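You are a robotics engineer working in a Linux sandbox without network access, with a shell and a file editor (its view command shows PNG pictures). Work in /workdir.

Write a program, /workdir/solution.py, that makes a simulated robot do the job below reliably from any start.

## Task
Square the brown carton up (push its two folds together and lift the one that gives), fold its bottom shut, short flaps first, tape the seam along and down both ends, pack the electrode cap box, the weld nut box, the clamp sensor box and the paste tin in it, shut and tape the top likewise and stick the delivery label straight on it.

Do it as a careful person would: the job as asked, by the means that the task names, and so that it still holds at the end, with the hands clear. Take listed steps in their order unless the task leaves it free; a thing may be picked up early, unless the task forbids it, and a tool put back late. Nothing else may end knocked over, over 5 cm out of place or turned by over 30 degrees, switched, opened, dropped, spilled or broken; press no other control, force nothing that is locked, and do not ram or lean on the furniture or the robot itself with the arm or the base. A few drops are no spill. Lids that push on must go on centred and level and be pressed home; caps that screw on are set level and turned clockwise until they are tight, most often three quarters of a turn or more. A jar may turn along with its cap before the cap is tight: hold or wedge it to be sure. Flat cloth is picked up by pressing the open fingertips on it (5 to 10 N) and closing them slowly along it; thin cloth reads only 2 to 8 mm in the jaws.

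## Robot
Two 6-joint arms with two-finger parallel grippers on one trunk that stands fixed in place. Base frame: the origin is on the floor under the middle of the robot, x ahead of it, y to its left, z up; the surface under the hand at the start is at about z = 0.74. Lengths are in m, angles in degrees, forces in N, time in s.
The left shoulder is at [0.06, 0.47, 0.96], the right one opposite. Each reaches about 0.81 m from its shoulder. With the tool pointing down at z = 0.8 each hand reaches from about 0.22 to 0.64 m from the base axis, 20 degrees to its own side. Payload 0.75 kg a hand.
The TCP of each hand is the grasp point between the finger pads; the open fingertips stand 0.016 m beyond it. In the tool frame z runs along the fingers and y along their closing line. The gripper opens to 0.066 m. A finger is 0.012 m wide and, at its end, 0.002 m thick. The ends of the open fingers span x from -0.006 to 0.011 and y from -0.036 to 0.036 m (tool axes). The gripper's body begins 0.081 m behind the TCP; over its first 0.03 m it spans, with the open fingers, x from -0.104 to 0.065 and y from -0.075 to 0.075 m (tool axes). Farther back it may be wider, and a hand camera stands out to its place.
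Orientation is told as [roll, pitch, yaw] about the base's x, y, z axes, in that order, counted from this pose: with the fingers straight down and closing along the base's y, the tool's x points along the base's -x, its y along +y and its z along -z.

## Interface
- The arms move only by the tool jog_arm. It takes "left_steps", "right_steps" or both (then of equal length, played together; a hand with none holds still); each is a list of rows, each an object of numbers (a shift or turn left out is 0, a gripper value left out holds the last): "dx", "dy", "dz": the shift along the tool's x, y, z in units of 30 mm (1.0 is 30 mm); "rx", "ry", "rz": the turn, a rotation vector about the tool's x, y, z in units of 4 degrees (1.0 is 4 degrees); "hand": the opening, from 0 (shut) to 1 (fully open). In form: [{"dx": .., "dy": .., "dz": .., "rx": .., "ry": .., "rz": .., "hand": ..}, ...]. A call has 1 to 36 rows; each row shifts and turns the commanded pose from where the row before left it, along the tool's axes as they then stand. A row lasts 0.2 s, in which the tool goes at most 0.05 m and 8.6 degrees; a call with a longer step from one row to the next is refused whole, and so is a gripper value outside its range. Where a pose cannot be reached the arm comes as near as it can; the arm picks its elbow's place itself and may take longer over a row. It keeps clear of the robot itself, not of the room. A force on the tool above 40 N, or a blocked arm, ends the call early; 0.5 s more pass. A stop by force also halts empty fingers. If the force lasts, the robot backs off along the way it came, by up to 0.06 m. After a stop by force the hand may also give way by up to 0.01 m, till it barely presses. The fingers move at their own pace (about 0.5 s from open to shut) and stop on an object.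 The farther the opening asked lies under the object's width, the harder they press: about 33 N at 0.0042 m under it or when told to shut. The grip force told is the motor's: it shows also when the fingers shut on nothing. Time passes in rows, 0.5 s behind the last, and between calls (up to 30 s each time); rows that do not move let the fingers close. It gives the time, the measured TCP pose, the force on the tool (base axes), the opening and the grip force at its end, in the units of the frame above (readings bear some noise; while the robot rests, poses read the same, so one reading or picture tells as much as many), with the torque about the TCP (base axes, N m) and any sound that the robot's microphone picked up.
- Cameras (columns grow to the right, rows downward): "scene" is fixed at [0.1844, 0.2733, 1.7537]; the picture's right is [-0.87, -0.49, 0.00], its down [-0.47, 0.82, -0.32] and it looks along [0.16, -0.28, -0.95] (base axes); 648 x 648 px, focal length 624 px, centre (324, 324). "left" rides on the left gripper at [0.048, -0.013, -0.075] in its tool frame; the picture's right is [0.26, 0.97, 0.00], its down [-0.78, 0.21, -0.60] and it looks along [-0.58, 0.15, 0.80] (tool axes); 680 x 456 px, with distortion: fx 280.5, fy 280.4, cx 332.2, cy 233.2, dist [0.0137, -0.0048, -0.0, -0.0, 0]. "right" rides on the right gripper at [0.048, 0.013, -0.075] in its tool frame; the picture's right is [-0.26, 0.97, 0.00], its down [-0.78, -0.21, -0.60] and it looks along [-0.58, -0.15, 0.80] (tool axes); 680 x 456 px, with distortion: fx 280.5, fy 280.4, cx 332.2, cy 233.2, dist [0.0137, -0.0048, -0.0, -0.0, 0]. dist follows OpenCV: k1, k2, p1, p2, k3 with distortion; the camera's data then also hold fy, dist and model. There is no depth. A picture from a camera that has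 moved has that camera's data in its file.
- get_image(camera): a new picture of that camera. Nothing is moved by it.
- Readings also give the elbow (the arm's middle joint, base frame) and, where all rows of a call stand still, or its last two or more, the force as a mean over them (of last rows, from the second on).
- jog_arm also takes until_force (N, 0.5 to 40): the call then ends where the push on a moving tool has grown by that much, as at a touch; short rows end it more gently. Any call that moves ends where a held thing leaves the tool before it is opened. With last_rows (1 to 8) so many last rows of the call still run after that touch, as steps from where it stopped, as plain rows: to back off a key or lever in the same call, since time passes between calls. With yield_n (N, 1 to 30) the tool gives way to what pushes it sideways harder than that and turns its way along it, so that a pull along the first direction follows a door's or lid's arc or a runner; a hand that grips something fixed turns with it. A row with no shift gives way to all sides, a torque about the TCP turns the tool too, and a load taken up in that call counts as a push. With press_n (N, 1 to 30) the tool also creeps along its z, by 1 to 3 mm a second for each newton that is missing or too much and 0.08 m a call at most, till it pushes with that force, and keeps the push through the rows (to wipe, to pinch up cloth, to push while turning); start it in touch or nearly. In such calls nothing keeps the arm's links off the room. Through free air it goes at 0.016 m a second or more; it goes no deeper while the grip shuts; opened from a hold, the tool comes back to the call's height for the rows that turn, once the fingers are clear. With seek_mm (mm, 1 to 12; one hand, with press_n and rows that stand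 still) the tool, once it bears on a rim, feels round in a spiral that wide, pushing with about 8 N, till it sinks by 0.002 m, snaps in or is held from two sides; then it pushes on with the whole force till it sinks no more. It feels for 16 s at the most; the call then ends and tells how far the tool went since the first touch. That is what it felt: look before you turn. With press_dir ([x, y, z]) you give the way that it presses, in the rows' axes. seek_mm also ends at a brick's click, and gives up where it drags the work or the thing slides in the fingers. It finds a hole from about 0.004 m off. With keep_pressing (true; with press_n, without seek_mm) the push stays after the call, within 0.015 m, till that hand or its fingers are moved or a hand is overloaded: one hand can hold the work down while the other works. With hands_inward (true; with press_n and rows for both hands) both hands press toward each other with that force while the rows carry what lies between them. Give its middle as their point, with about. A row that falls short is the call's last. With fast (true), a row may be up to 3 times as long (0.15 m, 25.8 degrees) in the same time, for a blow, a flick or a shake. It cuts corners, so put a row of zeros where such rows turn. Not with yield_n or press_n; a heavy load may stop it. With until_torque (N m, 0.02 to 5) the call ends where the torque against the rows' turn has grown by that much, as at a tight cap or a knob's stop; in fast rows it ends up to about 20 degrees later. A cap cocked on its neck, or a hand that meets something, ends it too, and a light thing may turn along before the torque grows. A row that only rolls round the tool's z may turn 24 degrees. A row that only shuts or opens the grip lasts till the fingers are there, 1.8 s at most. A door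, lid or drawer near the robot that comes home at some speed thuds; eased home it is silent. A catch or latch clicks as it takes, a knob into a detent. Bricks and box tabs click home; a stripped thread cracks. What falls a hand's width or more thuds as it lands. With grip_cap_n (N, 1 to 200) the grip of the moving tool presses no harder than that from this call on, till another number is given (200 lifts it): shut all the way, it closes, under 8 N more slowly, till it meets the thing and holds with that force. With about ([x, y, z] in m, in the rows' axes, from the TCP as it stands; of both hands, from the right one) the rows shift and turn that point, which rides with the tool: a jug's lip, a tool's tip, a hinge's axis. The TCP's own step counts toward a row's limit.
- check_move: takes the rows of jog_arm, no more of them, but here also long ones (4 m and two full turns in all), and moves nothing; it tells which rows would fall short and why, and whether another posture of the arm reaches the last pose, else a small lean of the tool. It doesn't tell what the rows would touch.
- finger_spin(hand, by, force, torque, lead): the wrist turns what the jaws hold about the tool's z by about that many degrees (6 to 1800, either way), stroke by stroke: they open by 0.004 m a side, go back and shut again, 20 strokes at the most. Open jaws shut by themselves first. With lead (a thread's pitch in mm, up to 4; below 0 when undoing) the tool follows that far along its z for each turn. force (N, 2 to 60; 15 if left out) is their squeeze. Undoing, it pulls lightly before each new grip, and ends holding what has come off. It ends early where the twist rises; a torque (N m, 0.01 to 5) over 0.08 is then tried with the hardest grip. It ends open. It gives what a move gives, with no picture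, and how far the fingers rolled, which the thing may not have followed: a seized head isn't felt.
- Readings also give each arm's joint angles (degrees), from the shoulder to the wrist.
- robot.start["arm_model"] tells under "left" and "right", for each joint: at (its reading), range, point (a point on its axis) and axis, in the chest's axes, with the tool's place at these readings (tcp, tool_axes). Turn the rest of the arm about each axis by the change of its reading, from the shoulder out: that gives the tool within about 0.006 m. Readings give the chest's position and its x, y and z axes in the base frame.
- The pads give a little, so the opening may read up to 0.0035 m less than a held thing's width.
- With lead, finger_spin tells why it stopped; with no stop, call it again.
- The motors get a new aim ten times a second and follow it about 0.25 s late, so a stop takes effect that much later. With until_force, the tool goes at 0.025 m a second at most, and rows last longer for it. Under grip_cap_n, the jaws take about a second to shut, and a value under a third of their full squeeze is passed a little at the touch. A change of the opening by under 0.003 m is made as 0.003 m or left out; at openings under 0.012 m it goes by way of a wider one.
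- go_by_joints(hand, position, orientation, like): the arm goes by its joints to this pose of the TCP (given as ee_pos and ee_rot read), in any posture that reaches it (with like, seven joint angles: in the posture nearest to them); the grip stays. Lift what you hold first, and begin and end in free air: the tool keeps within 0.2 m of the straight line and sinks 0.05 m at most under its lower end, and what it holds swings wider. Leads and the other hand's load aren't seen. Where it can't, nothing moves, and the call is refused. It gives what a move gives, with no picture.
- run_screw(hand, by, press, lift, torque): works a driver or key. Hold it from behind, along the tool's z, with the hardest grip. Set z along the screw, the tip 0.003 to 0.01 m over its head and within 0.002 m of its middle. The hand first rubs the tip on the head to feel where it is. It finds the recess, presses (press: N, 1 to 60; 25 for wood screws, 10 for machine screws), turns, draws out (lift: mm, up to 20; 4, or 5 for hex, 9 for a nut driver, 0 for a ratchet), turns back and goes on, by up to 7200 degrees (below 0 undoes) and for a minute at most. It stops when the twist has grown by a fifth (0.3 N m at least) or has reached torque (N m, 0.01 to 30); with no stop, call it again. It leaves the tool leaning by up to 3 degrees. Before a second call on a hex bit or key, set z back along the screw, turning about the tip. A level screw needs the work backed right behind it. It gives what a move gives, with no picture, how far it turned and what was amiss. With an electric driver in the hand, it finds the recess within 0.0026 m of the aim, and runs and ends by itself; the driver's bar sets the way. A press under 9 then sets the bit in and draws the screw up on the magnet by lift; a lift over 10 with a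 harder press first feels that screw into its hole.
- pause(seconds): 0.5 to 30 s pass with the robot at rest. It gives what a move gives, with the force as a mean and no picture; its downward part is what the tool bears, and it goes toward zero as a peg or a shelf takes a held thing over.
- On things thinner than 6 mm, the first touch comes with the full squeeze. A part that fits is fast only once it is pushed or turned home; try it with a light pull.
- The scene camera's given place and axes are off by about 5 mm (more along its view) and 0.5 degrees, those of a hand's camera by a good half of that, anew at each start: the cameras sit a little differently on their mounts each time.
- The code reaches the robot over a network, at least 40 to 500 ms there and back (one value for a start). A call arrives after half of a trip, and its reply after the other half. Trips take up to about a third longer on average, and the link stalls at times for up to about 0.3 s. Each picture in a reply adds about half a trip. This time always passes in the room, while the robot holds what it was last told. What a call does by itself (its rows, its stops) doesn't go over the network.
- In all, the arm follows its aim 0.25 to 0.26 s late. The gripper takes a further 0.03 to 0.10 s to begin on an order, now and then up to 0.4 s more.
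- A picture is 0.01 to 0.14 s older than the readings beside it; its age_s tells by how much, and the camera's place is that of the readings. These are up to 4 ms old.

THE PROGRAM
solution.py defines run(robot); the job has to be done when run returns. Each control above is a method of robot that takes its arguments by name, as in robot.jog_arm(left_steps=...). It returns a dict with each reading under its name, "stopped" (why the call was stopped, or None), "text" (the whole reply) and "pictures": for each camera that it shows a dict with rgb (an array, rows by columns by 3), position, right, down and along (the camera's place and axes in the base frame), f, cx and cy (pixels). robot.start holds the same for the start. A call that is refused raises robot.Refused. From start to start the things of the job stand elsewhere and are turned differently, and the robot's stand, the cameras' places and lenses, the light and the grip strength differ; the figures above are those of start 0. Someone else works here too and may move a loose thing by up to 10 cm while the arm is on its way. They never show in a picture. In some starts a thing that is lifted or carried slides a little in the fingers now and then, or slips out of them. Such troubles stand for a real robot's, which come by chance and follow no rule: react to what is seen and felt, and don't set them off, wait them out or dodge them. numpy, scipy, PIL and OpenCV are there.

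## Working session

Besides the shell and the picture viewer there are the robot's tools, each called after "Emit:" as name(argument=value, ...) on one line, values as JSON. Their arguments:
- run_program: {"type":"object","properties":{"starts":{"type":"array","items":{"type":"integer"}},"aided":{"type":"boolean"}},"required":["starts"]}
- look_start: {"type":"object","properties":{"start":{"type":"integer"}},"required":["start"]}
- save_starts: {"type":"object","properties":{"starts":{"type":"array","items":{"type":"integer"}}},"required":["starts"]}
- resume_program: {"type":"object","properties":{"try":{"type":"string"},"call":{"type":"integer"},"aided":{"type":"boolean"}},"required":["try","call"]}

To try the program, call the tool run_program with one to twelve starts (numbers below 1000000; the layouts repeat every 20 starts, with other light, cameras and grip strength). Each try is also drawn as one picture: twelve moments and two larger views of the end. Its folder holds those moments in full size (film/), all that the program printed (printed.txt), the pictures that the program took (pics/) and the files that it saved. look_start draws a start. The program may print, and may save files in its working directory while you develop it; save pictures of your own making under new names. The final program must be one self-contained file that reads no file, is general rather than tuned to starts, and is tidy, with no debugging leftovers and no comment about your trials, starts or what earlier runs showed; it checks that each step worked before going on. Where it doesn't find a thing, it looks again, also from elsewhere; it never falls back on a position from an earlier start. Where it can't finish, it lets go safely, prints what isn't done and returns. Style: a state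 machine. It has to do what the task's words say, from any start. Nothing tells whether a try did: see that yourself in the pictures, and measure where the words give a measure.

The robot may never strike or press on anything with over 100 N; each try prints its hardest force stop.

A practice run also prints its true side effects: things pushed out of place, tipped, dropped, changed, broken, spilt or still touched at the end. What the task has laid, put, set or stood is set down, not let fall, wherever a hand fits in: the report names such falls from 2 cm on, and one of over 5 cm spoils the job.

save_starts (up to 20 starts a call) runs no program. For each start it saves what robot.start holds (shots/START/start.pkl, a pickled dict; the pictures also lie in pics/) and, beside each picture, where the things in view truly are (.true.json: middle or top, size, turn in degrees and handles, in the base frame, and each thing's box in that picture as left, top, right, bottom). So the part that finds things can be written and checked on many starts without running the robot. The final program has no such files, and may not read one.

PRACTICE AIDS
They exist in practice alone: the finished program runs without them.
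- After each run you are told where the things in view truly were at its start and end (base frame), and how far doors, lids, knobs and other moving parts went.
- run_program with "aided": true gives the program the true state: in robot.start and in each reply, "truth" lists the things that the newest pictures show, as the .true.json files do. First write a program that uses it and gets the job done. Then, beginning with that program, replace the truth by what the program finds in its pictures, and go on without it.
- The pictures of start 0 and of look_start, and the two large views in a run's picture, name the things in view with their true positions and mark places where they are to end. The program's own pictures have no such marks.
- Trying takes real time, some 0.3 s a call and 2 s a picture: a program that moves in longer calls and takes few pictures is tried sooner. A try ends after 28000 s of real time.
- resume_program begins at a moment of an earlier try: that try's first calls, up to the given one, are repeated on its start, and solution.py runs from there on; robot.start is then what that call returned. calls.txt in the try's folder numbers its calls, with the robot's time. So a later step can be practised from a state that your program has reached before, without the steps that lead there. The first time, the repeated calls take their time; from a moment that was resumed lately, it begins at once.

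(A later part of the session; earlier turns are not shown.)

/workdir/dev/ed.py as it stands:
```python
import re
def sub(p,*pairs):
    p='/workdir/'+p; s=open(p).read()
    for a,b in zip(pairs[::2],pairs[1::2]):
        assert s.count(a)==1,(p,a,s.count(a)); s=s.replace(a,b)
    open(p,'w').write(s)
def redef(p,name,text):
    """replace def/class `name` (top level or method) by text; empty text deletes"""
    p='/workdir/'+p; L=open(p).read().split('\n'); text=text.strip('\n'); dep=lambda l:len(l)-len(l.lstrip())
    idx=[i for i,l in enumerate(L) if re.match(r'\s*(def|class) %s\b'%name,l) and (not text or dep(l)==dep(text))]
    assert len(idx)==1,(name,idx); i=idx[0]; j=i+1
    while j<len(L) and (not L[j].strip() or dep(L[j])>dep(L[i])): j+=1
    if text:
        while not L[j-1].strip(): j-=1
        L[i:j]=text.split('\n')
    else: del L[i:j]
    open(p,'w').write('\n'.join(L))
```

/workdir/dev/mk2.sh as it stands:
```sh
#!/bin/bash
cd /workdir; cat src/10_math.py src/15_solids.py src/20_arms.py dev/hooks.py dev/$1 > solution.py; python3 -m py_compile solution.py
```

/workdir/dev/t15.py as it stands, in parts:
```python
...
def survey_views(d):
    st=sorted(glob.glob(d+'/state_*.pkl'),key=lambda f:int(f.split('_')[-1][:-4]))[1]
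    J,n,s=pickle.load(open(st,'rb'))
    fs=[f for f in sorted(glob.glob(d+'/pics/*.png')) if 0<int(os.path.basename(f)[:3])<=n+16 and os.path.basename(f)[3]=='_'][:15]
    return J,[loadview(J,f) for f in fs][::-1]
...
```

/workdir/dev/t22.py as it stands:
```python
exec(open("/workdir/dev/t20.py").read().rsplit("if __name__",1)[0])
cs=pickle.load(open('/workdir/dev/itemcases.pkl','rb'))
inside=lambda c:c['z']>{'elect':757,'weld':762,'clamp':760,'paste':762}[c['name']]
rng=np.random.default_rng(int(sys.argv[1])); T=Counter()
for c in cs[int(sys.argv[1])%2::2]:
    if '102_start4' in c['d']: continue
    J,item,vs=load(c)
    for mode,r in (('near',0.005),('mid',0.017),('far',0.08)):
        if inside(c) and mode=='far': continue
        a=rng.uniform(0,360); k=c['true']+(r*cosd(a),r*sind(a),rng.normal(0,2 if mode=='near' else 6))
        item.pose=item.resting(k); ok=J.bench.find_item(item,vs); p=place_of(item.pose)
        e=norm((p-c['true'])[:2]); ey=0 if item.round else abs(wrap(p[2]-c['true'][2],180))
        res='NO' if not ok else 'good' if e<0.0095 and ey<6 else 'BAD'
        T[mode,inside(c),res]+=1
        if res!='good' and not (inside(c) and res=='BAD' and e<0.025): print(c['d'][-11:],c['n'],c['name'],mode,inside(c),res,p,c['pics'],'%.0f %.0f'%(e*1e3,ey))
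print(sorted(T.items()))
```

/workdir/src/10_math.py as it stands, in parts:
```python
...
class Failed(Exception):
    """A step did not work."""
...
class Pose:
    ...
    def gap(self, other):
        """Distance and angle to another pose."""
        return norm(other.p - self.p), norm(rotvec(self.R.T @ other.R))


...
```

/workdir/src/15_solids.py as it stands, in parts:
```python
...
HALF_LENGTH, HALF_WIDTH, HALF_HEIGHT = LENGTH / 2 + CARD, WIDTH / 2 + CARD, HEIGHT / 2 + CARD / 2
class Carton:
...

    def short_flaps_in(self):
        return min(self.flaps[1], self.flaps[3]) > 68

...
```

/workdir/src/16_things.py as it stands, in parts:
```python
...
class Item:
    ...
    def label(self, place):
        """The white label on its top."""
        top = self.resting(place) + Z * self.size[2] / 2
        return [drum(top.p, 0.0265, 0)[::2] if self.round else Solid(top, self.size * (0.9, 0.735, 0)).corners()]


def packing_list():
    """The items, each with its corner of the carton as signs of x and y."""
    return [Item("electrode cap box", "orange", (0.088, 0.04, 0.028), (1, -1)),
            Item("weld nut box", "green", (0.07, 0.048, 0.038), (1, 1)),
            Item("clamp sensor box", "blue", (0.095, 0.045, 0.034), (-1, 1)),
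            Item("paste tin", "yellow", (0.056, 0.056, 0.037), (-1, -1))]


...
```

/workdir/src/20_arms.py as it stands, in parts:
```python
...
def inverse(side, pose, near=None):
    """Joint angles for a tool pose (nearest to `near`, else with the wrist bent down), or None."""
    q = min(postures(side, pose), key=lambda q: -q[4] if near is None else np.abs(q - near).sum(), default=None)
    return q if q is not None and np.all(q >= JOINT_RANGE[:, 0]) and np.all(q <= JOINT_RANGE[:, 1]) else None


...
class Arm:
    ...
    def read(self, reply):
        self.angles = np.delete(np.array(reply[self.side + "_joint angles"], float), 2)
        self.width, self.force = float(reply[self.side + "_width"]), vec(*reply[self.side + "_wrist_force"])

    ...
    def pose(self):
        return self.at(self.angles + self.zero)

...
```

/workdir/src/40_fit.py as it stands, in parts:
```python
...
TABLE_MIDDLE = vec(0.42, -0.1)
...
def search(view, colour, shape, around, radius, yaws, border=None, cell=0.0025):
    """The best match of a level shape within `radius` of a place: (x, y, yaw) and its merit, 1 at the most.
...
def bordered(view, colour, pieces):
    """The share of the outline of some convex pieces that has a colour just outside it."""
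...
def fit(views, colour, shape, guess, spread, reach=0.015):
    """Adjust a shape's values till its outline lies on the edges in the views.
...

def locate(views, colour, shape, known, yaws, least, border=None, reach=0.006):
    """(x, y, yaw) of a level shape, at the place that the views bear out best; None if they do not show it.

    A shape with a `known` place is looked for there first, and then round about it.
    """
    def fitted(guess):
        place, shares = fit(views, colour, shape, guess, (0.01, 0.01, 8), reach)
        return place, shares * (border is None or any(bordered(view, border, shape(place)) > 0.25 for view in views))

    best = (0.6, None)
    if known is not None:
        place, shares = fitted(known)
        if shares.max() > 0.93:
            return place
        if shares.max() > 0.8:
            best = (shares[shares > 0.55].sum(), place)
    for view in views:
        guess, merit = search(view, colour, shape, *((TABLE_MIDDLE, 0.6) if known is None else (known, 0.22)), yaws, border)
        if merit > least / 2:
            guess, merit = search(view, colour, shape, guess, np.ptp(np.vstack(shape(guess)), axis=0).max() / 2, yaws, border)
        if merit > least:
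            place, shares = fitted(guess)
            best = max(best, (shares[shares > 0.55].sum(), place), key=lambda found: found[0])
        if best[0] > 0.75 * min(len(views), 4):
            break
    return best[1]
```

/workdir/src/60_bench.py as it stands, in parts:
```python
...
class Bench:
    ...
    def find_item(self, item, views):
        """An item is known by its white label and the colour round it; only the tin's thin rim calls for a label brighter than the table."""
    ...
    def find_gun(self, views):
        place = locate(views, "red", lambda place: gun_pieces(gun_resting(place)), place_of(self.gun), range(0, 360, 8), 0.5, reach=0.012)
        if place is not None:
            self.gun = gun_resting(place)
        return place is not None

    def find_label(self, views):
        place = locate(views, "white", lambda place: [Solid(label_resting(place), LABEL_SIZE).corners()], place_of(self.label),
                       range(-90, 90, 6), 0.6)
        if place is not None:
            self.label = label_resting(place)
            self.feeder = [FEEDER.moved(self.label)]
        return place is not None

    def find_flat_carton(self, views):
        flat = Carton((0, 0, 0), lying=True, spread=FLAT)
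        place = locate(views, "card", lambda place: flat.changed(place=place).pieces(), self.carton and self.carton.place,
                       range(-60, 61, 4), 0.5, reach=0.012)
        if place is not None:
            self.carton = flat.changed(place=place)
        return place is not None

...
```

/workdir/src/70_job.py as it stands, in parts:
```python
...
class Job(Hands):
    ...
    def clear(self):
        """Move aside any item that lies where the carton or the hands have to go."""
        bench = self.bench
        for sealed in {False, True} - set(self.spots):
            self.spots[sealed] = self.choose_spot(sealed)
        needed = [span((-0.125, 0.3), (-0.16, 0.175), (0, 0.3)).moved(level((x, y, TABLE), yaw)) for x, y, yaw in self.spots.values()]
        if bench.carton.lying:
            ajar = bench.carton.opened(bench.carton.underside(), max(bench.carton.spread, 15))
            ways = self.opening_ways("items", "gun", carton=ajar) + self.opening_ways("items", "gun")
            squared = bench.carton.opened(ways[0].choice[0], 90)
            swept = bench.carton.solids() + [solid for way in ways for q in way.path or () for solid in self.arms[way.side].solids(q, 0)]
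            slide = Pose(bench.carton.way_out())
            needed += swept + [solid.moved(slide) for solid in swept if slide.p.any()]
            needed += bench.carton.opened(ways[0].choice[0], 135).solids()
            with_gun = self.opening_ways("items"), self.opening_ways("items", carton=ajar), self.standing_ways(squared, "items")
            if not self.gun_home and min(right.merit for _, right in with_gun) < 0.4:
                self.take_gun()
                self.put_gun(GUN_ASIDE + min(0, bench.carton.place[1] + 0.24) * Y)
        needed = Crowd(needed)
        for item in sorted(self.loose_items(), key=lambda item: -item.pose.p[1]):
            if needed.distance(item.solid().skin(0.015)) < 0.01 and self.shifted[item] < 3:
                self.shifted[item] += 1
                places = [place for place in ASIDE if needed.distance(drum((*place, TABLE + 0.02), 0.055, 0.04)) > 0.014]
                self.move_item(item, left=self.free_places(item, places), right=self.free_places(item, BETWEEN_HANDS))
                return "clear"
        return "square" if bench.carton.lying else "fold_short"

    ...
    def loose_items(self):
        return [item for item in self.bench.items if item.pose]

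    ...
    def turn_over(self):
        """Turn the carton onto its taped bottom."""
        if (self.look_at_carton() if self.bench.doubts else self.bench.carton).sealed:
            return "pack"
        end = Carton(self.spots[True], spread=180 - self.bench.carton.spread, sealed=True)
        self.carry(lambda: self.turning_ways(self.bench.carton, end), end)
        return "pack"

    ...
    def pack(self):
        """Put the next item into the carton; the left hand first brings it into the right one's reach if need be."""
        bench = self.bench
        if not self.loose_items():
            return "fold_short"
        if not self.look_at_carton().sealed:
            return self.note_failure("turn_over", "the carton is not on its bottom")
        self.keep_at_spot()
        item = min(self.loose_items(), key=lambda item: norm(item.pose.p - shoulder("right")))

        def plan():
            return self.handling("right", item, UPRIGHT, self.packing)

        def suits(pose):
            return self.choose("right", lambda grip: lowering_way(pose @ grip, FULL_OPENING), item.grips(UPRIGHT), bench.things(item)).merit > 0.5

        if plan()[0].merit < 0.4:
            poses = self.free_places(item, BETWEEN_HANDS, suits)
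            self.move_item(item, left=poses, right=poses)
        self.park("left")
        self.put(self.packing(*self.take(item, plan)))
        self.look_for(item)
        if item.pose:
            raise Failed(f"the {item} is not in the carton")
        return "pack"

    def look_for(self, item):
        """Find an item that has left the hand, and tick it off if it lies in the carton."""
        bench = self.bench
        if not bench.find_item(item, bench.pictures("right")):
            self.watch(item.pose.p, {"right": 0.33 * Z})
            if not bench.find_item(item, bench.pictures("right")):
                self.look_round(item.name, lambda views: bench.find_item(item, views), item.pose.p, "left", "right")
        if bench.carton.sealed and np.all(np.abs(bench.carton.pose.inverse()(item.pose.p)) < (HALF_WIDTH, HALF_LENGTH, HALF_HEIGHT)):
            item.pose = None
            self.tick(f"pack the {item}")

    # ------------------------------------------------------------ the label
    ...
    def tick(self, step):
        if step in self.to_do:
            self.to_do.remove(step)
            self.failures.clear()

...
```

```bash
cd /workdir; python - <<'E'
exec(open('/workdir/dev/ed.py').read())
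redef('src/40_fit.py','locate','''def locate(views, colour, shape, known, yaws, least, border=None, reach=0.006):
    """(x, y, yaw) of a level shape, at the place that the views bear out best; None if they do not show it.

    A shape with a `known` place is looked for there first, and then round about it.
    """
    def fitted(guess):
        place, shares = fit(views, colour, shape, guess, (0.01, 0.01, 8), reach)
        if border and not any(bordered(view, border, shape(place)) > 0.25 for view in views):
            shares[:] = 0
        return np.sum(shares[shares > 0.55] ** 4), shares.max(), place

    found = []
    if known is not None:
        support, share, place = fitted(known)
        if share > 0.93:
            return place
        found += [(support, place)] * (share > 0.8)
    for view in views:
        guess, merit = search(view, colour, shape, *((TABLE_MIDDLE, 0.6) if known is None else (known, 0.22)), yaws, border)
        if merit > least / 2:
            guess, merit = search(view, colour, shape, guess, np.ptp(np.vstack(shape(guess)), axis=0).max() / 2, yaws, border)
        if merit > least:
            support, share, place = fitted(guess)
            found += [(support, place)] * (support > 0.13)
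            if support > 0.5 * min(len(views), 4):
                break
    return max(found, key=lambda option: option[0], default=(0, None))[1]
''')
sub('src/40_fit.py','''        found += [(support, place)] * (share > 0.8)
''','''        if share > 0.8:
            found.append((support, place))
''','''            found += [(support, place)] * (support > 0.13)
''','''            if support > 0.13:
                found.append((support, place))
''')
E
(python dev/t22.py 0 > /tmp/a0 & python dev/t22.py 1 > /tmp/a1; wait); cat /tmp/a0 /tmp/a1 | cut -c1-130 | grep -v NO
cat > dev/t23.py <<'E'
exec(open('/workdir/dev/t15.py').read().rsplit("if __name__",1)[0])
ds=[d for d in sorted(glob.glob('/workdir/runs/11[23]_start*')+glob.glob('/workdir/runs/102_start*')+glob.glob('/workdir/runs/099_start*')) if os.path.exists(d+'/state_0.pkl')]
for d in ds[int(sys.argv[1])::2]:
    J,vs=survey_views(d); out=[]; t=time.time(); b=J.bench
    for it,old in zip(packing_list(),b.items):
        ok=b.find_item(it,vs); out.append(999 if not ok else 1e3*it.pose.gap(old.pose)[0])
    g,l,c=b.gun,b.label,b.carton; b.gun=b.label=b.carton=None
    out+=[1e3*b.gun.gap(g)[0] if b.find_gun(vs) else 999,1e3*b.label.gap(l)[0] if b.find_label(vs) else 999,1e3*b.carton.middle.gap(c.middle)[0] if b.find_flat_carton(vs) else 999]
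    if max(out)>3: print(d[-11:],np.round(out))
print(len(ds),'%.1fs'%(time.time()-t))
E
(python dev/t23.py 0 > /tmp/a0 & python dev/t23.py 1 > /tmp/a1; wait); cat /tmp/a0 /tmp/a1
```

```text
/102_start9 307 weld mid False BAD [ 0.2263  0.1871 51.5343] ['331_scene.png', '332_left.png'] 14 1
/102_start9 307 weld far False BAD [ 0.2263  0.1871 51.5343] ['331_scene.png', '332_left.png'] 14 1
113_start29 359 weld mid False BAD [   0.2238    0.1882 -127.8932] ['382_scene.png', '383_left.png'] 16 1
113_start29 359 weld far False BAD [ 0.2238  0.1881 52.1297] ['382_scene.png', '383_left.png'] 16 1
113_start33 66 elect near False BAD [0.2917 0.0467 8.4946] ['083_scene.png', '084_left.png'] 16 0
/112_start6 [0. 1. 1. 1. 5. 0. 0.]
46 3.4s
113_start21 [1. 0. 0. 0. 4. 0. 0.]
46 2.8s
```

```bash
cd /workdir; cat src/50_ways.py
```

```text
# ---------------------------------------------------------------- the hands' ways

SKIMMING, LAST_STRETCH = 0.0015, 0.015


def leaning(side, tilt, spin=0.0):
    """Tool axes that point `tilt` degrees from straight down toward the other arm, closing along x till spun."""
    s = SIDES[side]
    return axes_zx((0, s * sind(tilt), -cosd(tilt)), vec(0, -s * cosd(tilt), -sind(tilt))) @ turn(spin * Z)


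def opening_way(side, carton, goal, slant, along, lean=40, rise=0.006):
    """Come down to the table beside a fold of the lying carton; squeeze the folds; lift the right one; swing it up.

    A flat carton gives only to a push right at its creases, so the fingertips bear there, the right one `rise` over
    the table, and it is opened half way. Else the right finger bears with its flank, and the underside is dragged to `goal`.
    """
    tip = vec(0.0025 + 0.0085 * np.sign(slant), 0, 0.016)
    start, underside = carton.spread, carton.underside() @ Pose(0.003 * Y)

    def key(angle, force, gap=0.0, height=None, down=0, pace=0.008):
        frame = underside if carton.is_flat() else underside.toward(goal, np.interp(angle, (max(start, 37), max(start + 1, 75)), (0, 1)))
        upper = vec(along, -LENGTH / 2 - WIDTH * cosd(angle), CARD + WIDTH * sind(angle))
        lower = vec(along, LENGTH / 2, CARD)
        if side == "left":
            point, force = vec(along, LENGTH / 2 + 0.005 + 0.3 * gap, SKIMMING + np.interp(angle, (30, 40), (0, 0.003))), min(force, 14)
            R = from_euler((np.interp(angle, (60, 90), (-lean, -42)), 0, np.interp(angle, (45, 80), (slant, 0))))
        elif carton.is_flat():
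            point, R, down = upper - (0, 0.002 + gap, CARD + WIDTH * sind(start) - rise), from_euler((35, 0, -slant)), 0
        else:
            point, R, down = upper - (0, 0.004 + gap, 0.01), from_euler((10 - 0.15 * angle, -slant, 0)), 0
        point[2] = point[2] if height is None else height
        return Key(frame @ tool_at(point, R, tip), 0, frame.R @ (SIDES[side] * force * unit(lower - upper) - down * Z), pace)

    over = 0.07 + WIDTH * sind(start) * (side == "right")
    lowest = SKIMMING if side == "left" or carton.is_flat() else None
    arrive = [key(start, 0, 0.02, over), key(start, 0, 0.017, lowest and 0.012, pace=0.012), key(start, 0, 0.017, lowest, pace=0.003)]
    squeeze = [key(start, 0, 0.017, lowest and 0.009), key(start, 0, 0.012, down=3, pace=0.004), key(start, 0, down=3, pace=0.004),
               key(start, 10, down=3)] + [key(start, 16, down=3)] * 2 * carton.is_flat()
    forces = {6: 16, 9: 18, 12: 16, 16: 13, 22: 11, 30: 8, 37: 6, 45: 5, 55: 4, 65: 4, 75: 3, 83: 3, 90: 3}
    lift = [key(angle, force, down=3, pace=0.003 if angle < 15 else 0.006) for angle, force in forces.items() if start < angle <= 30]
    swing = [key(angle, force) for angle, force in forces.items() if max(start, 30) < angle <= (45 if carton.is_flat() else 90)]
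    leave = [key(30, 4), key(20, 0), key(20, 0, 0.03, 0.01 if side == "left" else None), key(20, 0, 0.03, over + 0.02)]
    return [arrive, squeeze, lift, swing] + [leave] * carton.is_flat()


def sliding_keys(squeeze, shift):
    """Take the flat carton between the fingertips as for a squeeze, slide it along the table and leave it."""
    moved = [Key(key.pose + shift, 0, key.push, 0.005) for key in squeeze[3::-1]]
    return squeeze[:4] + moved + [Key(moved[-1].pose + 0.06 * Z)]


def creasing_way(underside, slant, along, farthest=135):
    """The right hand bears on the lying carton's upper right fold; it rocks that past square, so that it stays square."""
    def key(angle, press, off=0.0):
        radial = vec(0, -cosd(angle), sind(angle))
        fold = vec(along, -LENGTH / 2 - 0.002 - off, 0.0055 + off) + WIDTH * radial
        return Key(underside @ tool_at(fold, from_euler((-30, -slant, 0)), vec(0.0025, 0.005, 0.0013)), 0, -press * underside.R @ radial, 0.008)

    return [[key(93, 0), key(96, 5)], [key(angle, 5) for angle in np.linspace(105, farthest, 4)],
            [key(angle, 0) for angle in np.linspace(farthest, 88, 5)] + [key(88, 0, 0.03)]]


def carrying_way(side, start, end, contact, roll, spin):
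    """Pinch the carton between its end walls, lift it, roll it about its length and set it down.

    `start` and `end` are the level poses of its middle, `contact` is where the hands bear, counted from
    there. The left hand is a pivot; the right one turns the carton with its two open fingers.
    """
    s = SIDES[side]

    def key(middle, rolled=0.0, force=14.0, gap=0.002, pace=0.012):
        point = turn(rolled * Y) @ contact - s * (LENGTH / 2 + CARD / 2 + gap) * Y
        if side == "left" or not roll:
            R, opening = leaning(side, 50, spin), 0
        else:
            R, opening = turn((spin + rolled) * Y) @ leaning(side, 90 - 12 * cosd(spin + rolled)), 0.055
        return Key(middle @ tool_at(point, R), opening, s * force * middle.R[:, 1], pace)

    height = 0.95 if roll else start.p[2] + 0.025
    lifted, above = (Pose((*pose.p[:2], height), pose.R) for pose in (start, end))
    turning = lifted.toward(above, 0.5) if not roll else Pose((max(end.p[0], 0.36), *above.p[1:]), start.toward(end, 0.5).R)
    keys = [key(start, force=0, gap=0.025), key(start, force=0, pace=0.006), key(start), key(start), key(lifted)]
    keys += [key(turning, rolled) for rolled in np.linspace(0, roll, 1 + abs(roll) // 30)]
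    return [keys + [key(above, roll), key(end + 0.012 * Z, roll), key(end + -0.001 * Z, roll, pace=0.005),
                    key(end, roll, 0), key(end, roll, 0, 0.025, 0.006)]]


def short_flap_way(side, carton, bearing):
    """Fold a short flap in with one finger, rolling the hand so that the other brings the front flap over it; draw out."""
    s = SIDES[side]
    wall = carton.flap(1, side, 0) @ Pose(R=turn(s * 90 * Z))

    def key(angle, spin=0, opening=FULL_OPENING, gap=0.004, inward=0, down=0, out=0.0, pace=0.015):
        radius = np.interp(angle, (0, 90), (0.05, 0.035))
        tip = vec(-0.034, s * (radius * sind(angle) - gap * cosd(angle) - out), radius * cosd(angle) + gap * sind(angle) + 0.4 * out)
        pose = Pose(wall(tip), carton.pose.R @ turn(bearing * Z) @ leaning(side, 62, s * spin)) @ Pose((0, s * (opening / 2 + 0.001), -0.016))
        return Key(pose, opening, wall.R @ vec(0, s * inward, -down), pace)

    outside, inside = key(90, 90, gap=0.008, out=0.09, pace=0.01), key(90, 90, gap=0.008, pace=0.01)
    keys = [outside, inside]
    if not carton.short_flaps_in():
        keys = [key(0, gap=0.03), key(0, gap=0.008, pace=0.01)]
        keys += [key(angle, inward=np.interp(angle, (0, 42, 98), (0, 4, 0)), down=6 * angle / 98) for angle in range(7, 99, 7)]
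        keys += [key(98, spin, gap=0.002, down=6) for spin in (30, 60)]
    keys += [key(98, 90, opening, gap=0.002, down=6) for opening in (FULL_OPENING, 0.022, 0.022)]
    return [keys, [key(98, 90, gap=0.002, down=4), inside, outside]]


def back_flap_way(carton, slant):
    """The right hand comes round the back flap's edge; swings it most of the way down; slips off it."""
    def key(angle, opening, out=0.0, down=0):
        flap = carton.flap(1, "back", angle)
        ahead = cosd(slant) * flap.R[:, 1] - sind(slant) * flap.R[:, 2]
        return Key(Pose(flap(0, -0.115, 0.066) - out * ahead, axes_zy(ahead, flap.R[:, 0])), opening, -down * Z, 0.012)

    start = min(carton.flaps[2], 70)
    return [[key(start, 0.04, 0.05), key(start, 0.04)], [key(angle, 0, down=4) for angle in np.linspace(start, 75, 7)[1:]],
            [key(75, 0.012), key(75, 0.012), key(75, 0.012, 0.05)]]


def holding_way(carton, tilt):
    """The left hand presses both long flaps shut, with a finger on each."""
    return [[Key(tool_at(carton.pose(0, 0.085, HALF_HEIGHT + height), carton.pose.R @ leaning("left", tilt)), FULL_OPENING, -down * Z, 0.004)
             for height, down in ((0.035, 0), (0.002, 18))]]


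def front_flap_way(carton, tilt):
    """One finger of the left hand swings the front flap down while the other comes over the back flap; both press them shut."""
    R = carton.pose.R @ leaning("left", tilt)

    def key(angle, gap=0.004, down=0):
        tip = carton.flap(1, "front", angle)(gap, -0.085, np.interp(angle, (35, 75), (0.068, 0.056)))
        return Key(tool_at(tip, R, vec(0, -FULL_OPENING / 2 - 0.001, 0.016)), FULL_OPENING, -down * Z, 0.01)

    return [[key(30, 0.025)] + [key(angle, down=down) for angle, down in zip(np.linspace(30, 75, 7), np.linspace(1, 8, 7))],
            holding_way(carton, tilt)[0][1:]]


def steadying_way(carton, across, bearing, tilt):
    """The left hand bears on the end of a long flap, clear of the seam; with its flank, since a fingertip would dig in."""
    R = carton.pose.R @ turn(bearing * Z) @ leaning("left", tilt, -90)
    return [[Key(tool_at(carton.pose(across, 0.098, HALF_HEIGHT + height), R), 0, -down * Z, pace)
             for height, down, pace in ((0.03, 0, 0.01), (0.005, 0, 0.008), (0.005, 15, 0.008))]]


def gun_over(carton, y, z, lean, tip=0):
    """The tape gun's pose with its roller at this place in the carton's middle plane."""
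    return carton.pose @ Pose((0, y, z), axes_zx(-X, vec(0, -sind(lean), -cosd(lean))) @ turn(tip * Y)) @ Pose(-ROLLER)


def taping_way(carton, grip, near, far, tip):
    """The tape gun's way: up the right end; over its edge and along the seam to the middle; on till it touches the left end; down that; away.

    `grip` is the tool's pose in the gun's axes, `near` and `far` are the gun's leans at the two ends. Over the first edge
    it is tipped sideways by `tip`, to keep the wrist bent. On the ends, the roller's drag would pry the gun from the fingers
    or dig it in, so there it bears lightly, and is pressed on after each short stretch.
    """
    def key(y, z, lean, push=(0, 0), pace=0.008, tip=0):
        return Key(gun_over(carton, y, z, lean, tip) @ grip, None, carton.pose.R @ vec(0, *push), pace)

    end, top = HALF_LENGTH + ROLLER_RADIUS, HALF_HEIGHT + ROLLER_RADIUS
    stations = HALF_HEIGHT - vec(0.016, 0.029, 0.042, 0.055)
    low = stations[-1]
    rising = [key(-end - 0.03, HALF_HEIGHT - 0.035, near)]
    for z in HALF_HEIGHT - vec(0.037, 0.028, 0.019, 0.01, 0.002):
        rising += [key(-end - 0.002, z, near, pace=0.005), key(-end, z, near, (9, -2)), key(-end, z, near, (9, -2)), key(-end - 0.002, z, near)]
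    along = [key(-end, top, near, (5, 3), 0.005), key(-end + 0.004, top + 0.01, near + 10, (4, 3), 0.004, tip),
             key(-HALF_LENGTH + 0.01, top + 0.01, -15, (3, 0), 0.004, tip), key(-HALF_LENGTH + 0.014, top, -5, (2, -9), 0.004),
             key(0, top, -5, (1, -9))]
    corner = [(HALF_LENGTH + 0.02 * cosd(angle), HALF_HEIGHT + 0.02 * sind(angle)) for angle in (75, 45, 15)]
    onward = [key(HALF_LENGTH - 0.008, top, -5, (1, -9))]
    onward += [key(y, z, lean, pace=0.004) for (y, z), lean in zip(corner, np.linspace(-5, far, 5)[1:4])]
    onward += [key(end + 0.01, stations[0], far, pace=0.005), key(end, stations[0], far, (-7, 0), 0.004)]
    down = []
    for above, below in zip(stations, stations[1:]):
        down += [key(end, above, far, (-2, 0)), key(end, below, far, (-3, 0), 0.004), key(end + 0.005, below, far, pace=0.004),
                 key(end, below, far, (-7, 0), 0.003)]
    away = [key(end + 0.005, low, far), key(end + 0.035, low + 0.01, 45), key(end + 0.06, low + 0.05, 25),
            key(end + 0.06, top + 0.1, 0, pace=0.012)]
    return [rising, along, onward, down, away]


def lowering_way(pose, opening, height=0.08):
    """Come straight down to a pose."""
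    return [[Key(pose + rise * Z, opening, pace=pace) for rise, pace in ((height, 0.015), (0.04, 0.012), (LAST_STRETCH, 0.005), (0, 0.005))]]


def packing_way(carton, item, grip, spin, lean):
    """Lower an item into its corner of the carton. The hand leans toward the middle, and keeps there till it is between the flaps."""
    across, along = item.slot
    R = turn(-across * 19 * Y) @ turn(along * lean * X) @ turn(spin * Z)
    rest = vec(across * 0.039, along * 0.052, 2 * CARD - HALF_HEIGHT + (np.abs(R[2]) @ item.size) / 2)
    stops = (((0.5, 0.5), 0.21, 0.015), ((0.75, 0.85), 0.1, 0.012), ((0.72, 0.95), 0.037, 0.008), ((1, 1), LAST_STRETCH, 0.004), ((1, 1), 0, 0.004))
    return [[Key(carton.pose @ Pose(rest * (*outward, 1) + rise * Z, R) @ grip, None, pace=pace) for outward, rise, pace in stops]]


def label_grip(skew, flip):
    """The tool's pose in the label's axes as it pinches the label's near end by its faces."""
    return tool_at(LABEL_PINCH, turn(skew * Z) @ axes_zy(X, flip * Z))


def tipped(label, pitch, shift=0 * Z):
    """The label's pose as its pinched end is shifted, and tipped so that its far end points down."""
    return label @ Pose(LABEL_PINCH + shift, turn(pitch * Y)) @ Pose(-LABEL_PINCH)


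def peeling_way(label, grip, pitch):
    """Come round the label's overhanging end; peel it off the feeder."""
    pinch = tipped(label, pitch) @ grip
    return [[Key(pinch + -back * pinch.R[:, 2], 0.03, pace=pace) for back, pace in ((0.06, 0.015), (0.02, 0.01), (0, 0.004))],
            [Key(tipped(label, pitch, vec(ahead, 0, up)) @ grip, 0, pace=pace) for ahead, up, pace in ((0.017, 0.06, 0.004), (0.01, 0.11, 0.008))]]


def laying_way(place, grip, pitch):
    """Set the label's far end down and lower the rest round it; draw the fingers out from under it."""
    free = LABEL_SIZE[0] / 2 - LABEL_PINCH[0]

    def key(slope, up=0.0, back=0.0, opening=0.0, pace=0.004):
        return Key(tipped(place, pitch, vec(free * (1 - cosd(slope)) - back, 0, free * sind(slope) + up)) @ grip, opening, pace=pace)

    return [[key(pitch, 0.04)], [key(pitch, 0.01, pace=0.008)] + [key(slope) for slope in np.linspace(pitch, 4, 4)],
            [key(4, 0.005, opening=0.012), key(4, 0.005, 0.035, 0.012, 0.003), key(4, 0.04, 0.08, 0.012, 0.01)]]


def dabbing_way(place, stations, opening, tilt, spin):
    """The right hand presses the label down at each station along it, and stays on the last."""
    R = place.R @ turn(90 * Z) @ leaning("right", tilt, spin)
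    keys = [Key(tool_at(place(along, 0, height), R), opening, -down * Z, 0.006)
            for along in stations for height, down in ((0.008, 0), (0, 2), (0, 8), (0.002, 0), (0.008, 0))]
    return [[Key(keys[0].pose + 0.04 * Z, opening)] + keys[:-2], [Key(keys[-1].pose + 0.04 * Z, opening, pace=0.01)]]
```

```bash
cd /workdir; python - <<'E'
exec(open('/workdir/dev/ed.py').read())
sub('src/70_job.py','''        bench = self.bench
        if not self.loose_items():
            return "fold_short"
''','''        bench = self.bench
        for item in self.loose_items():
            if bench.carton.holds(item.pose.p) and not self.look_for(item):
                raise Failed(f"the {item} is not in the carton")
        if not self.loose_items():
            return "fold_short"
''','''        self.look_for(item)
        if item.pose:
            raise Failed(f"the {item} is not in the carton")
        return "pack"
''','''        return "pack"
''','''        """Find an item that has left the hand, and tick it off if it lies in the carton."""''','''        """Find an item that has left the hand; tells whether it lies in the carton, and ticks it off if so."""''',
'''        if bench.carton.sealed and np.all(np.abs(bench.carton.pose.inverse()(item.pose.p)) < (HALF_WIDTH, HALF_LENGTH, HALF_HEIGHT)):
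            item.pose = None
            self.tick(f"pack the {item}")
''','''        if bench.carton.holds(item.pose.p):
            item.pose = None
            self.tick(f"pack the {item}")
        return item.pose is None
''')
sub('src/15_solids.py','''    def short_flaps_in(self):''','''    def holds(self, point):
        return self.sealed and np.all(np.abs(self.pose.inverse()(point)) < (HALF_WIDTH, HALF_LENGTH, HALF_HEIGHT))

    def short_flaps_in(self):''')
E
grep -n "peel_label" runs/113_start28/log.txt; sed -n '/== check_tape/,$p' runs/113_start28/log.txt | tail -62 | head -34 | cut -c1-200; echo; grep -n "==\|seam\|FAILED\|NOTE\|grip" runs/113_start31/log.txt | cut -c1-330 | sed -n 12,70p
```

```text
191:#504 t1099 cpu42 pic181 == peel_label
   NOTE #471 t1025 heard: rip
    #472 f (384,-166,15.2) z792 sp87.8 b[90,90,90,90] t[90,90,90,90] [0,-4,24] [-1,1,-13]
   NOTE #473 t1031 heard: rip, rip, rip, rip
    #474 f (384,-166,15.2) z792 sp87.8 b[90,90,90,90] t[90,90,90,90] [1,-4,24] [-2,-6,8]
    #476 s (384,-166,15.2) z792 sp87.8 b[90,90,90,90] t[90,90,90,90] [9,-11,-6] [-1,-6,7]
   #476 enter l 0.9 (0.066,-30,74)
    #479 f (384,-166,15.2) z792 sp87.8 b[90,90,90,90] t[90,90,90,90] [2,0,18] [-1,-3,7]
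   NOTE #480 t1048 heard: rip, rip, rip, rip
    #481 f (384,-166,14.8) z792 sp87.8 b[90,90,90,90] t[90,90,90,90] [0,0,18] [2,23,-11]
   NOTE #482 t1055 heard: rip, snap, rip, rip
    #483 f (384,-166,14.8) z792 sp87.8 b[90,90,90,90] t[90,90,90,90] [0,0,18] [0,14,-10]
   NOTE #484 t1060 heard: snap
    #485 f (384,-166,14.8) z792 sp87.8 b[90,90,90,90] t[90,90,90,90] [0,1,18] [3,16,-5]
    #487 s (384,-166,14.8) z792 sp87.8 b[90,90,90,90] t[90,90,90,90] [11,-8,-7] [2,15,-6]
#487 t1062 cpu42 pic175 == return_gun
   #487 enter r 0.7 (P[50,0,5][0,0,180],10)
#494 t1089 cpu42 pic175 == check_tape
   #499 t1095 carton ok (390,-166,14.7) sp93 [88,85,87,85] | (384,-166,14.8) z792 sp87.8 b[90,90,90,90] t[90,90,90,90]
{'seam': [[0.38, 0.47, 0.09], [0.37, 0.5, 0.09], [0.36, 0.53, 0.19], [0.33, 0.56, 0.28], [0.33, 0.57, 0.39], [0.34, 0.59, 0.46], [0.34, 0.59, 0.46], [0.35, 0.6, 0.5]], 'left end': [[0, 0.4, 0], [0, 0.
#504 t1099 cpu42 pic181 == peel_label
   #504 enter l 0.4 28
   #509 t1106 label ok (624,34,21.4) | [615,34,815] -69.0
#512 t1115 cpu43 pic183 == lay_label
   #512 enter l 0.4 35
   label in hand [-0.006  0.003  0.64   8.916  0.828] [0.873 1.   ]
   #517 t1130 carton ok (390,-166,15.0) sp93 [87,84,82,83] | (384,-166,14.8) z792 sp87.8 b[90,90,90,90] t[90,90,90,90]
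   #517 enter l -0.0 35
   FAILED #517 the left hand cannot get at its work ['lay_label', 'enter', 'enter']
lay_label: the left hand cannot get at its work
#517 t1130 cpu43 pic185 == recover
#520 t1135 cpu43 pic185 == lay_label
   #520 enter l -0.0 35
   FAILED #520 the left hand cannot get at its work ['lay_label', 'enter', 'enter']
lay_label: the left hand cannot get at its work

68:#173 t372 cpu25 pic73 == fetch_gun
72:#182 t391 cpu26 pic77 == seat_gun
74:   #188 t405 grip ok [-7,-1,5] [ 0.  46.8 -0.5]
75:   #193 t409 grip ok [-7,-1,2] [ 0.2 19.2  0.1]
76:   #196 t412 grip ok [-5,-1,1] [-0.9  7.3  0.5]
77:   #199 t413 grip ok [-4,-1,1] [-0.6  4.7  0.5]
78:#200 t415 cpu27 pic85 == tape
81:   #204 t421 grip ok [-6,-2,2] [-0.2  2.7 -0.3]
83:   NOTE #206 t432 heard: rip, rip
84:   NOTE #207 t435 heard: rip
86:   NOTE #209 t443 heard: rip, rip, rip, rip
91:   NOTE #216 t460 heard: rip, rip, rip, rip
94:   NOTE #220 t472 heard: snap
97:#223 t475 cpu28 pic96 == return_gun
99:#231 t509 cpu29 pic96 == check_tape
101:{'seam': [[0.01, 0.36, 0.08], [0.02, 0.48, 0.1], [0.15, 0.52, 0.16], [0.08, 0.55, 0.24], [0.08, 0.59, 0.35], [0.15, 0.61, 0.42], [0.11, 0.62, 0.46], [0.1, 0.62, 0.51]], 'left end': [[0, 0.41, 0], [0, 0.0, 0]], 'right end': [[0.04, 0, 0.37], [0.04, 0, 0.33]]}
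103:#241 t519 cpu30 pic102 == recover
104:#241 t519 cpu30 pic102 == hold_shut
108:#246 t526 cpu30 pic105 == fetch_gun
112:#255 t543 cpu31 pic109 == seat_gun
114:   #261 t557 grip ok [-7,0,5] [ 0.1 46.9 -1.7]
115:   #266 t561 grip ok [-7,-1,2] [ 0.2 17.1  0.4]
116:   #269 t564 grip ok [-6,-1,1] [-0.7  7.   0.3]
117:   #272 t565 grip ok [-5,-1,1] [-0.9  4.6  0.6]
118:#273 t568 cpu32 pic117 == tape
121:   #277 t573 grip ok [-6,-2,1] [-0.9  3.2 -0. ]
123:   NOTE #279 t584 heard: rip, rip
125:   NOTE #282 t595 heard: rip, rip, rip, rip
130:   NOTE #289 t612 heard: rip, rip, rip
133:   NOTE #293 t624 heard: snap
136:#296 t627 cpu34 pic128 == return_gun
138:#304 t660 cpu35 pic128 == check_tape
140:{'seam': [[0.01, 0.42, 0.1], [0.0, 0.49, 0.12], [0.02, 0.53, 0.19], [0.09, 0.55, 0.26], [0.08, 0.59, 0.38], [0.1, 0.62, 0.43], [0.1, 0.61, 0.48], [0.1, 0.64, 0.52]], 'left end': [[0, 0.4, 0], [0, 0.03, 0]], 'right end': [[0.01, 0, 0.41], [0.05, 0, 0.35]]}
142:#314 t671 cpu35 pic134 == recover
143:#314 t671 cpu35 pic134 == hold_shut
147:#319 t677 cpu36 pic137 == fetch_gun
151:#328 t693 cpu36 pic141 == seat_gun
153:   #334 t708 grip ok [-7,-1,4] [ 0.5 44.7  0.1]
154:   #339 t712 grip ok [-6,-1,2] [-0.1 17.5  0.6]
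155:   #342 t714 grip ok [-4,1,-1] [-0.7  9.4  1.7]
156:   #345 t716 grip ok [-2,-1,0] [-0.1 -0.2  0.4]
157:#346 t718 cpu37 pic149 == tape
160:   #350 t722 grip ok [-4,-2,1] [ 0.8 -1.1 -0.2]
162:   NOTE #352 t734 heard: rip, rip
164:   NOTE #355 t744 heard: rip, rip, rip
169:   NOTE #362 t761 heard: rip, rip, rip
172:   NOTE #366 t773 heard: snap
175:#369 t776 cpu39 pic160 == return_gun
177:#377 t809 cpu39 pic160 == check_tape
179:{'seam': [[0.02, 0.43, 0.1], [0.01, 0.52, 0.12], [0.01, 0.53, 0.18], [0.08, 0.55, 0.26], [0.08, 0.59, 0.38], [0.1, 0.62, 0.42], [0.11, 0.64, 0.47], [0.09, 0.65, 0.51]], 'left end': [[0, 0.42, 0], [0, 0.02, 0]], 'right end': [[0.01, 0, 0.39], [0.1, 0, 0.34]]}
181:#387 t820 cpu40 pic166 == recover
182:#387 t820 cpu40 pic166 == hold_shut
186:#392 t827 cpu40 pic169 == fetch_gun
190:#401 t843 cpu41 pic173 == seat_gun
192:   #407 t857 grip ok [-6,-1,4] [ 0.4 45.3 -1.2]
193:   #412 t862 grip ok [-6,-1,1] [ 0.4 19.1  0.6]
194:   #415 t864 grip ok [-4,1,-1] [-0.4  9.2  2. ]
195:   #418 t866 grip ok [-3,-1,-1] [-0.   2.2  0.3]
196:#419 t868 cpu43 pic181 == tape
```

```bash
cd /workdir; sed -n 78,101p runs/113_start31/log.txt | cut -c1-150; ls runs/113_start31/pics | grep png | awk -F_ '$1>222 && $1<272' | tr '\n' ' '; for s in 20 21 23 25 28 29 33 36 37 38 39; do echo "== $s $(grep -m1 'grip ok' runs/113_start$s/log.txt | cut -c1-70)"; grep "left end" runs/113_start$s/log.txt | sed "s/.*'left end'/left/" | tr '\n' ' '; echo; done
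```

```text
#200 t415 cpu27 pic85 == tape
   #200 enter r 0.9 (-50,60,0)
   #204 t421 carton ok (359,-205,12.8) sp90 [94,90,94,90] | (359,-203,13.0) z876 sp87.8 b[90,90,90,90] t[-2,0,2,0]
   #204 t421 grip ok [-6,-2,2] [-0.2  2.7 -0.3]
   #204 enter r 0.9 (-50,60,0)
   NOTE #206 t432 heard: rip, rip
   NOTE #207 t435 heard: rip
    #208 f (359,-203,12.6) z876 sp87.8 b[90,90,90,90] t[-2,0,2,0] [-2,1,26] [-6,2,-3]
   NOTE #209 t443 heard: rip, rip, rip, rip
    #210 f (359,-203,12.6) z876 sp87.8 b[90,90,90,90] t[-2,0,2,0] [-1,1,26] [0,-7,3]
    #212 s (359,-203,12.8) z876 sp87.8 b[90,90,90,90] t[-2,0,2,0] [4,-7,-5] [0,-7,4]
   #212 enter l 1.0 (0.066,-30,74)
    #215 f (359,-203,12.6) z876 sp87.8 b[90,90,90,90] t[-2,0,2,0] [3,0,18] [1,-4,3]
   NOTE #216 t460 heard: rip, rip, rip, rip
    #217 f (360,-202,13.1) z876 sp87.8 b[90,90,90,90] t[-1,0,2,0] [0,1,18] [2,22,-7]
    #219 f (361,-204,13.8) z876 sp87.8 b[90,90,90,90] t[-1,0,2,0] [-3,0,19] [0,14,-8]
   NOTE #220 t472 heard: snap
    #221 f (361,-204,13.8) z876 sp87.8 b[90,90,90,90] t[-1,0,2,0] [-1,1,18] [2,16,0]
    #223 s (360,-204,13.8) z876 sp87.8 b[90,90,90,90] t[-1,0,2,0] [0,-1,-6] [2,12,-3]
#223 t475 cpu28 pic96 == return_gun
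   #223 enter r 1.0 (P[50,0,5][0,0,180],0)
#231 t509 cpu29 pic96 == check_tape
   #236 t515 carton ok (361,-203,13.5) sp88 [93,90,96,90] | (360,-204,13.8) z876 sp87.8 b[90,90,90,90] t[-1,0,2,0]
{'seam': [[0.01, 0.36, 0.08], [0.02, 0.48, 0.1], [0.15, 0.52, 0.16], [0.08, 0.55, 0.24], [0.08, 0.59, 0.35], [0.15, 0.61, 0.42], [0.11, 0.62, 0.46], [
224_scene.png 225_left.png 226_right.png 230_scene.png 232_scene.png 234_scene.png 237_scene.png 239_scene.png 241_scene.png 243_scene.png 245_scene.png 257_scene.png 258_left.png 259_right.png 262_scene.png 263_left.png 264_right.png 266_scene.png 267_left.png 269_scene.png 271_scene.png == 20    #193 t471 grip ok [-4,-1,2] [ 0.3 13.1 -0. ]
left: [[0.17, 0.47, 0], [0.11, 0.47, 0]], 'right end': [[0, 0, 0.33], [0, 0, 0.36]]} left: [[0, 0.48, 0], [0, 0.47, 0]], 'right end': [[0, 0, 0.31], [0, 0, 0.32]]} 
== 21    #201 t435 grip ok [1,-2,0] [0.7 5.3 0.7]
left: [[0, 0.42, 0], [0, 0.42, 0]], 'right end': [[0, 0, 0.37], [0, 0, 0.32]]} left: [[0, 0.35, 0], [0, 0.36, 0]], 'right end': [[0, 0, 0.4], [0, 0, 0.41]]} 
== 23    #217 t485 grip ok [-6,-3,7] [-1.  24.5  0.2]
left: [[0, 0.49, 0], [0, 0.51, 0]], 'right end': [[0, 0, 0.35], [0, 0, 0.29]]} 
== 25    #208 t449 grip ok [-3,-1,1] [ 0.4 12.6  0.6]
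left: [[0, 0.51, 0], [0, 0.44, 0]], 'right end': [[0, 0, 0.39], [0, 0, 0.35]]} 
== 28    #193 t424 grip ok [4,-1,0] [0.6 0.6 0.6]
left: [[0, 0.5, 0], [0, 0.46, 0]], 'right end': [[0, 0, 0.35], [0, 0, 0.37]]} left: [[0, 0.4, 0], [0, 0.38, 0]], 'right end': [[0, 0, 0.48], [0, 0, 0.45]]} 
== 29    #191 t396 grip ok [-6,-1,0] [ 0.5 30.7  0.8]
left: [[0, 0.0, 0], [0, 0.01, 0]], 'right end': [[0, 0, 0.38], [0, 0, 0.39]]} hold_shut: there is no tape on the left end left: [[0, 0.49, 0], [0, 0.48, 0]], 'right end': [[0, 0, 0.38], [0, 0, 0.39]]} left: [[0, 0.4, 0], [0, 0.44, 0]], 'right end': [[0, 0, 0.43], [0, 0, 0.43]]} 
== 33    #263 t540 grip ok [3,-1,4] [-0.4  3.   0.2]
left: [[0.29, 0.48, 0], [0.19, 0.48, 0]], 'right end': [[0, 0, 0.39], [0, 0, 0.39]]} 
== 36    #203 t463 grip ok [-7,-1,6] [ 0.5 41.4  0.4]
left: [[0.13, 0.44, 0], [0.12, 0.45, 0]], 'right end': [[0, 0, 0.33], [0, 0, 0.3]]} left: [[0.01, 0.03, 0], [0.04, 0.01, 0]], 'right end': [[0, 0, 0.04], [0, 0, 0.4]]} left: [[0.08, 0.38, 0], [0.07, 0.37, 0]], 'right end': [[0, 0, 0.41], [0, 0, 0.41]]} 
== 37    #204 t412 grip ok [-5,0,2] [-0.7  5.9  1. ]
left: [[0, 0.43, 0], [0, 0.43, 0]], 'right end': [[0, 0, 0.33], [0, 0, 0.34]]} left: [[0, 0.43, 0], [0, 0.43, 0]], 'right end': [[0, 0, 0.62], [0, 0, 0.45]]} 
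== 38    #190 t401 grip ok [1,-1,1] [ 0.2  1.1 -0.2]
left: [[0, 0.43, 0], [0, 0.4, 0]], 'right end': [[0, 0, 0.41], [0, 0, 0.38]]} left: [[0, 0.36, 0], [0, 0.37, 0]], 'right end': [[0, 0, 0.53], [0, 0, 0.46]]} 
== 39    #225 t502 grip ok [-5,-1,-2] [ 0.1 37.8  0.7]
left: [[0.03, 0.03, 0], [0.03, 0.03, 0]], 'right end': [[0, 0, 0.27], [0, 0, 0.26]]} hold_shut: there is no tape on the left end left: [[0.28, 0.45, 0], [0.21, 0.45, 0]], 'right end': [[0, 0, 0.3], [0, 0, 0.28]]} 
```

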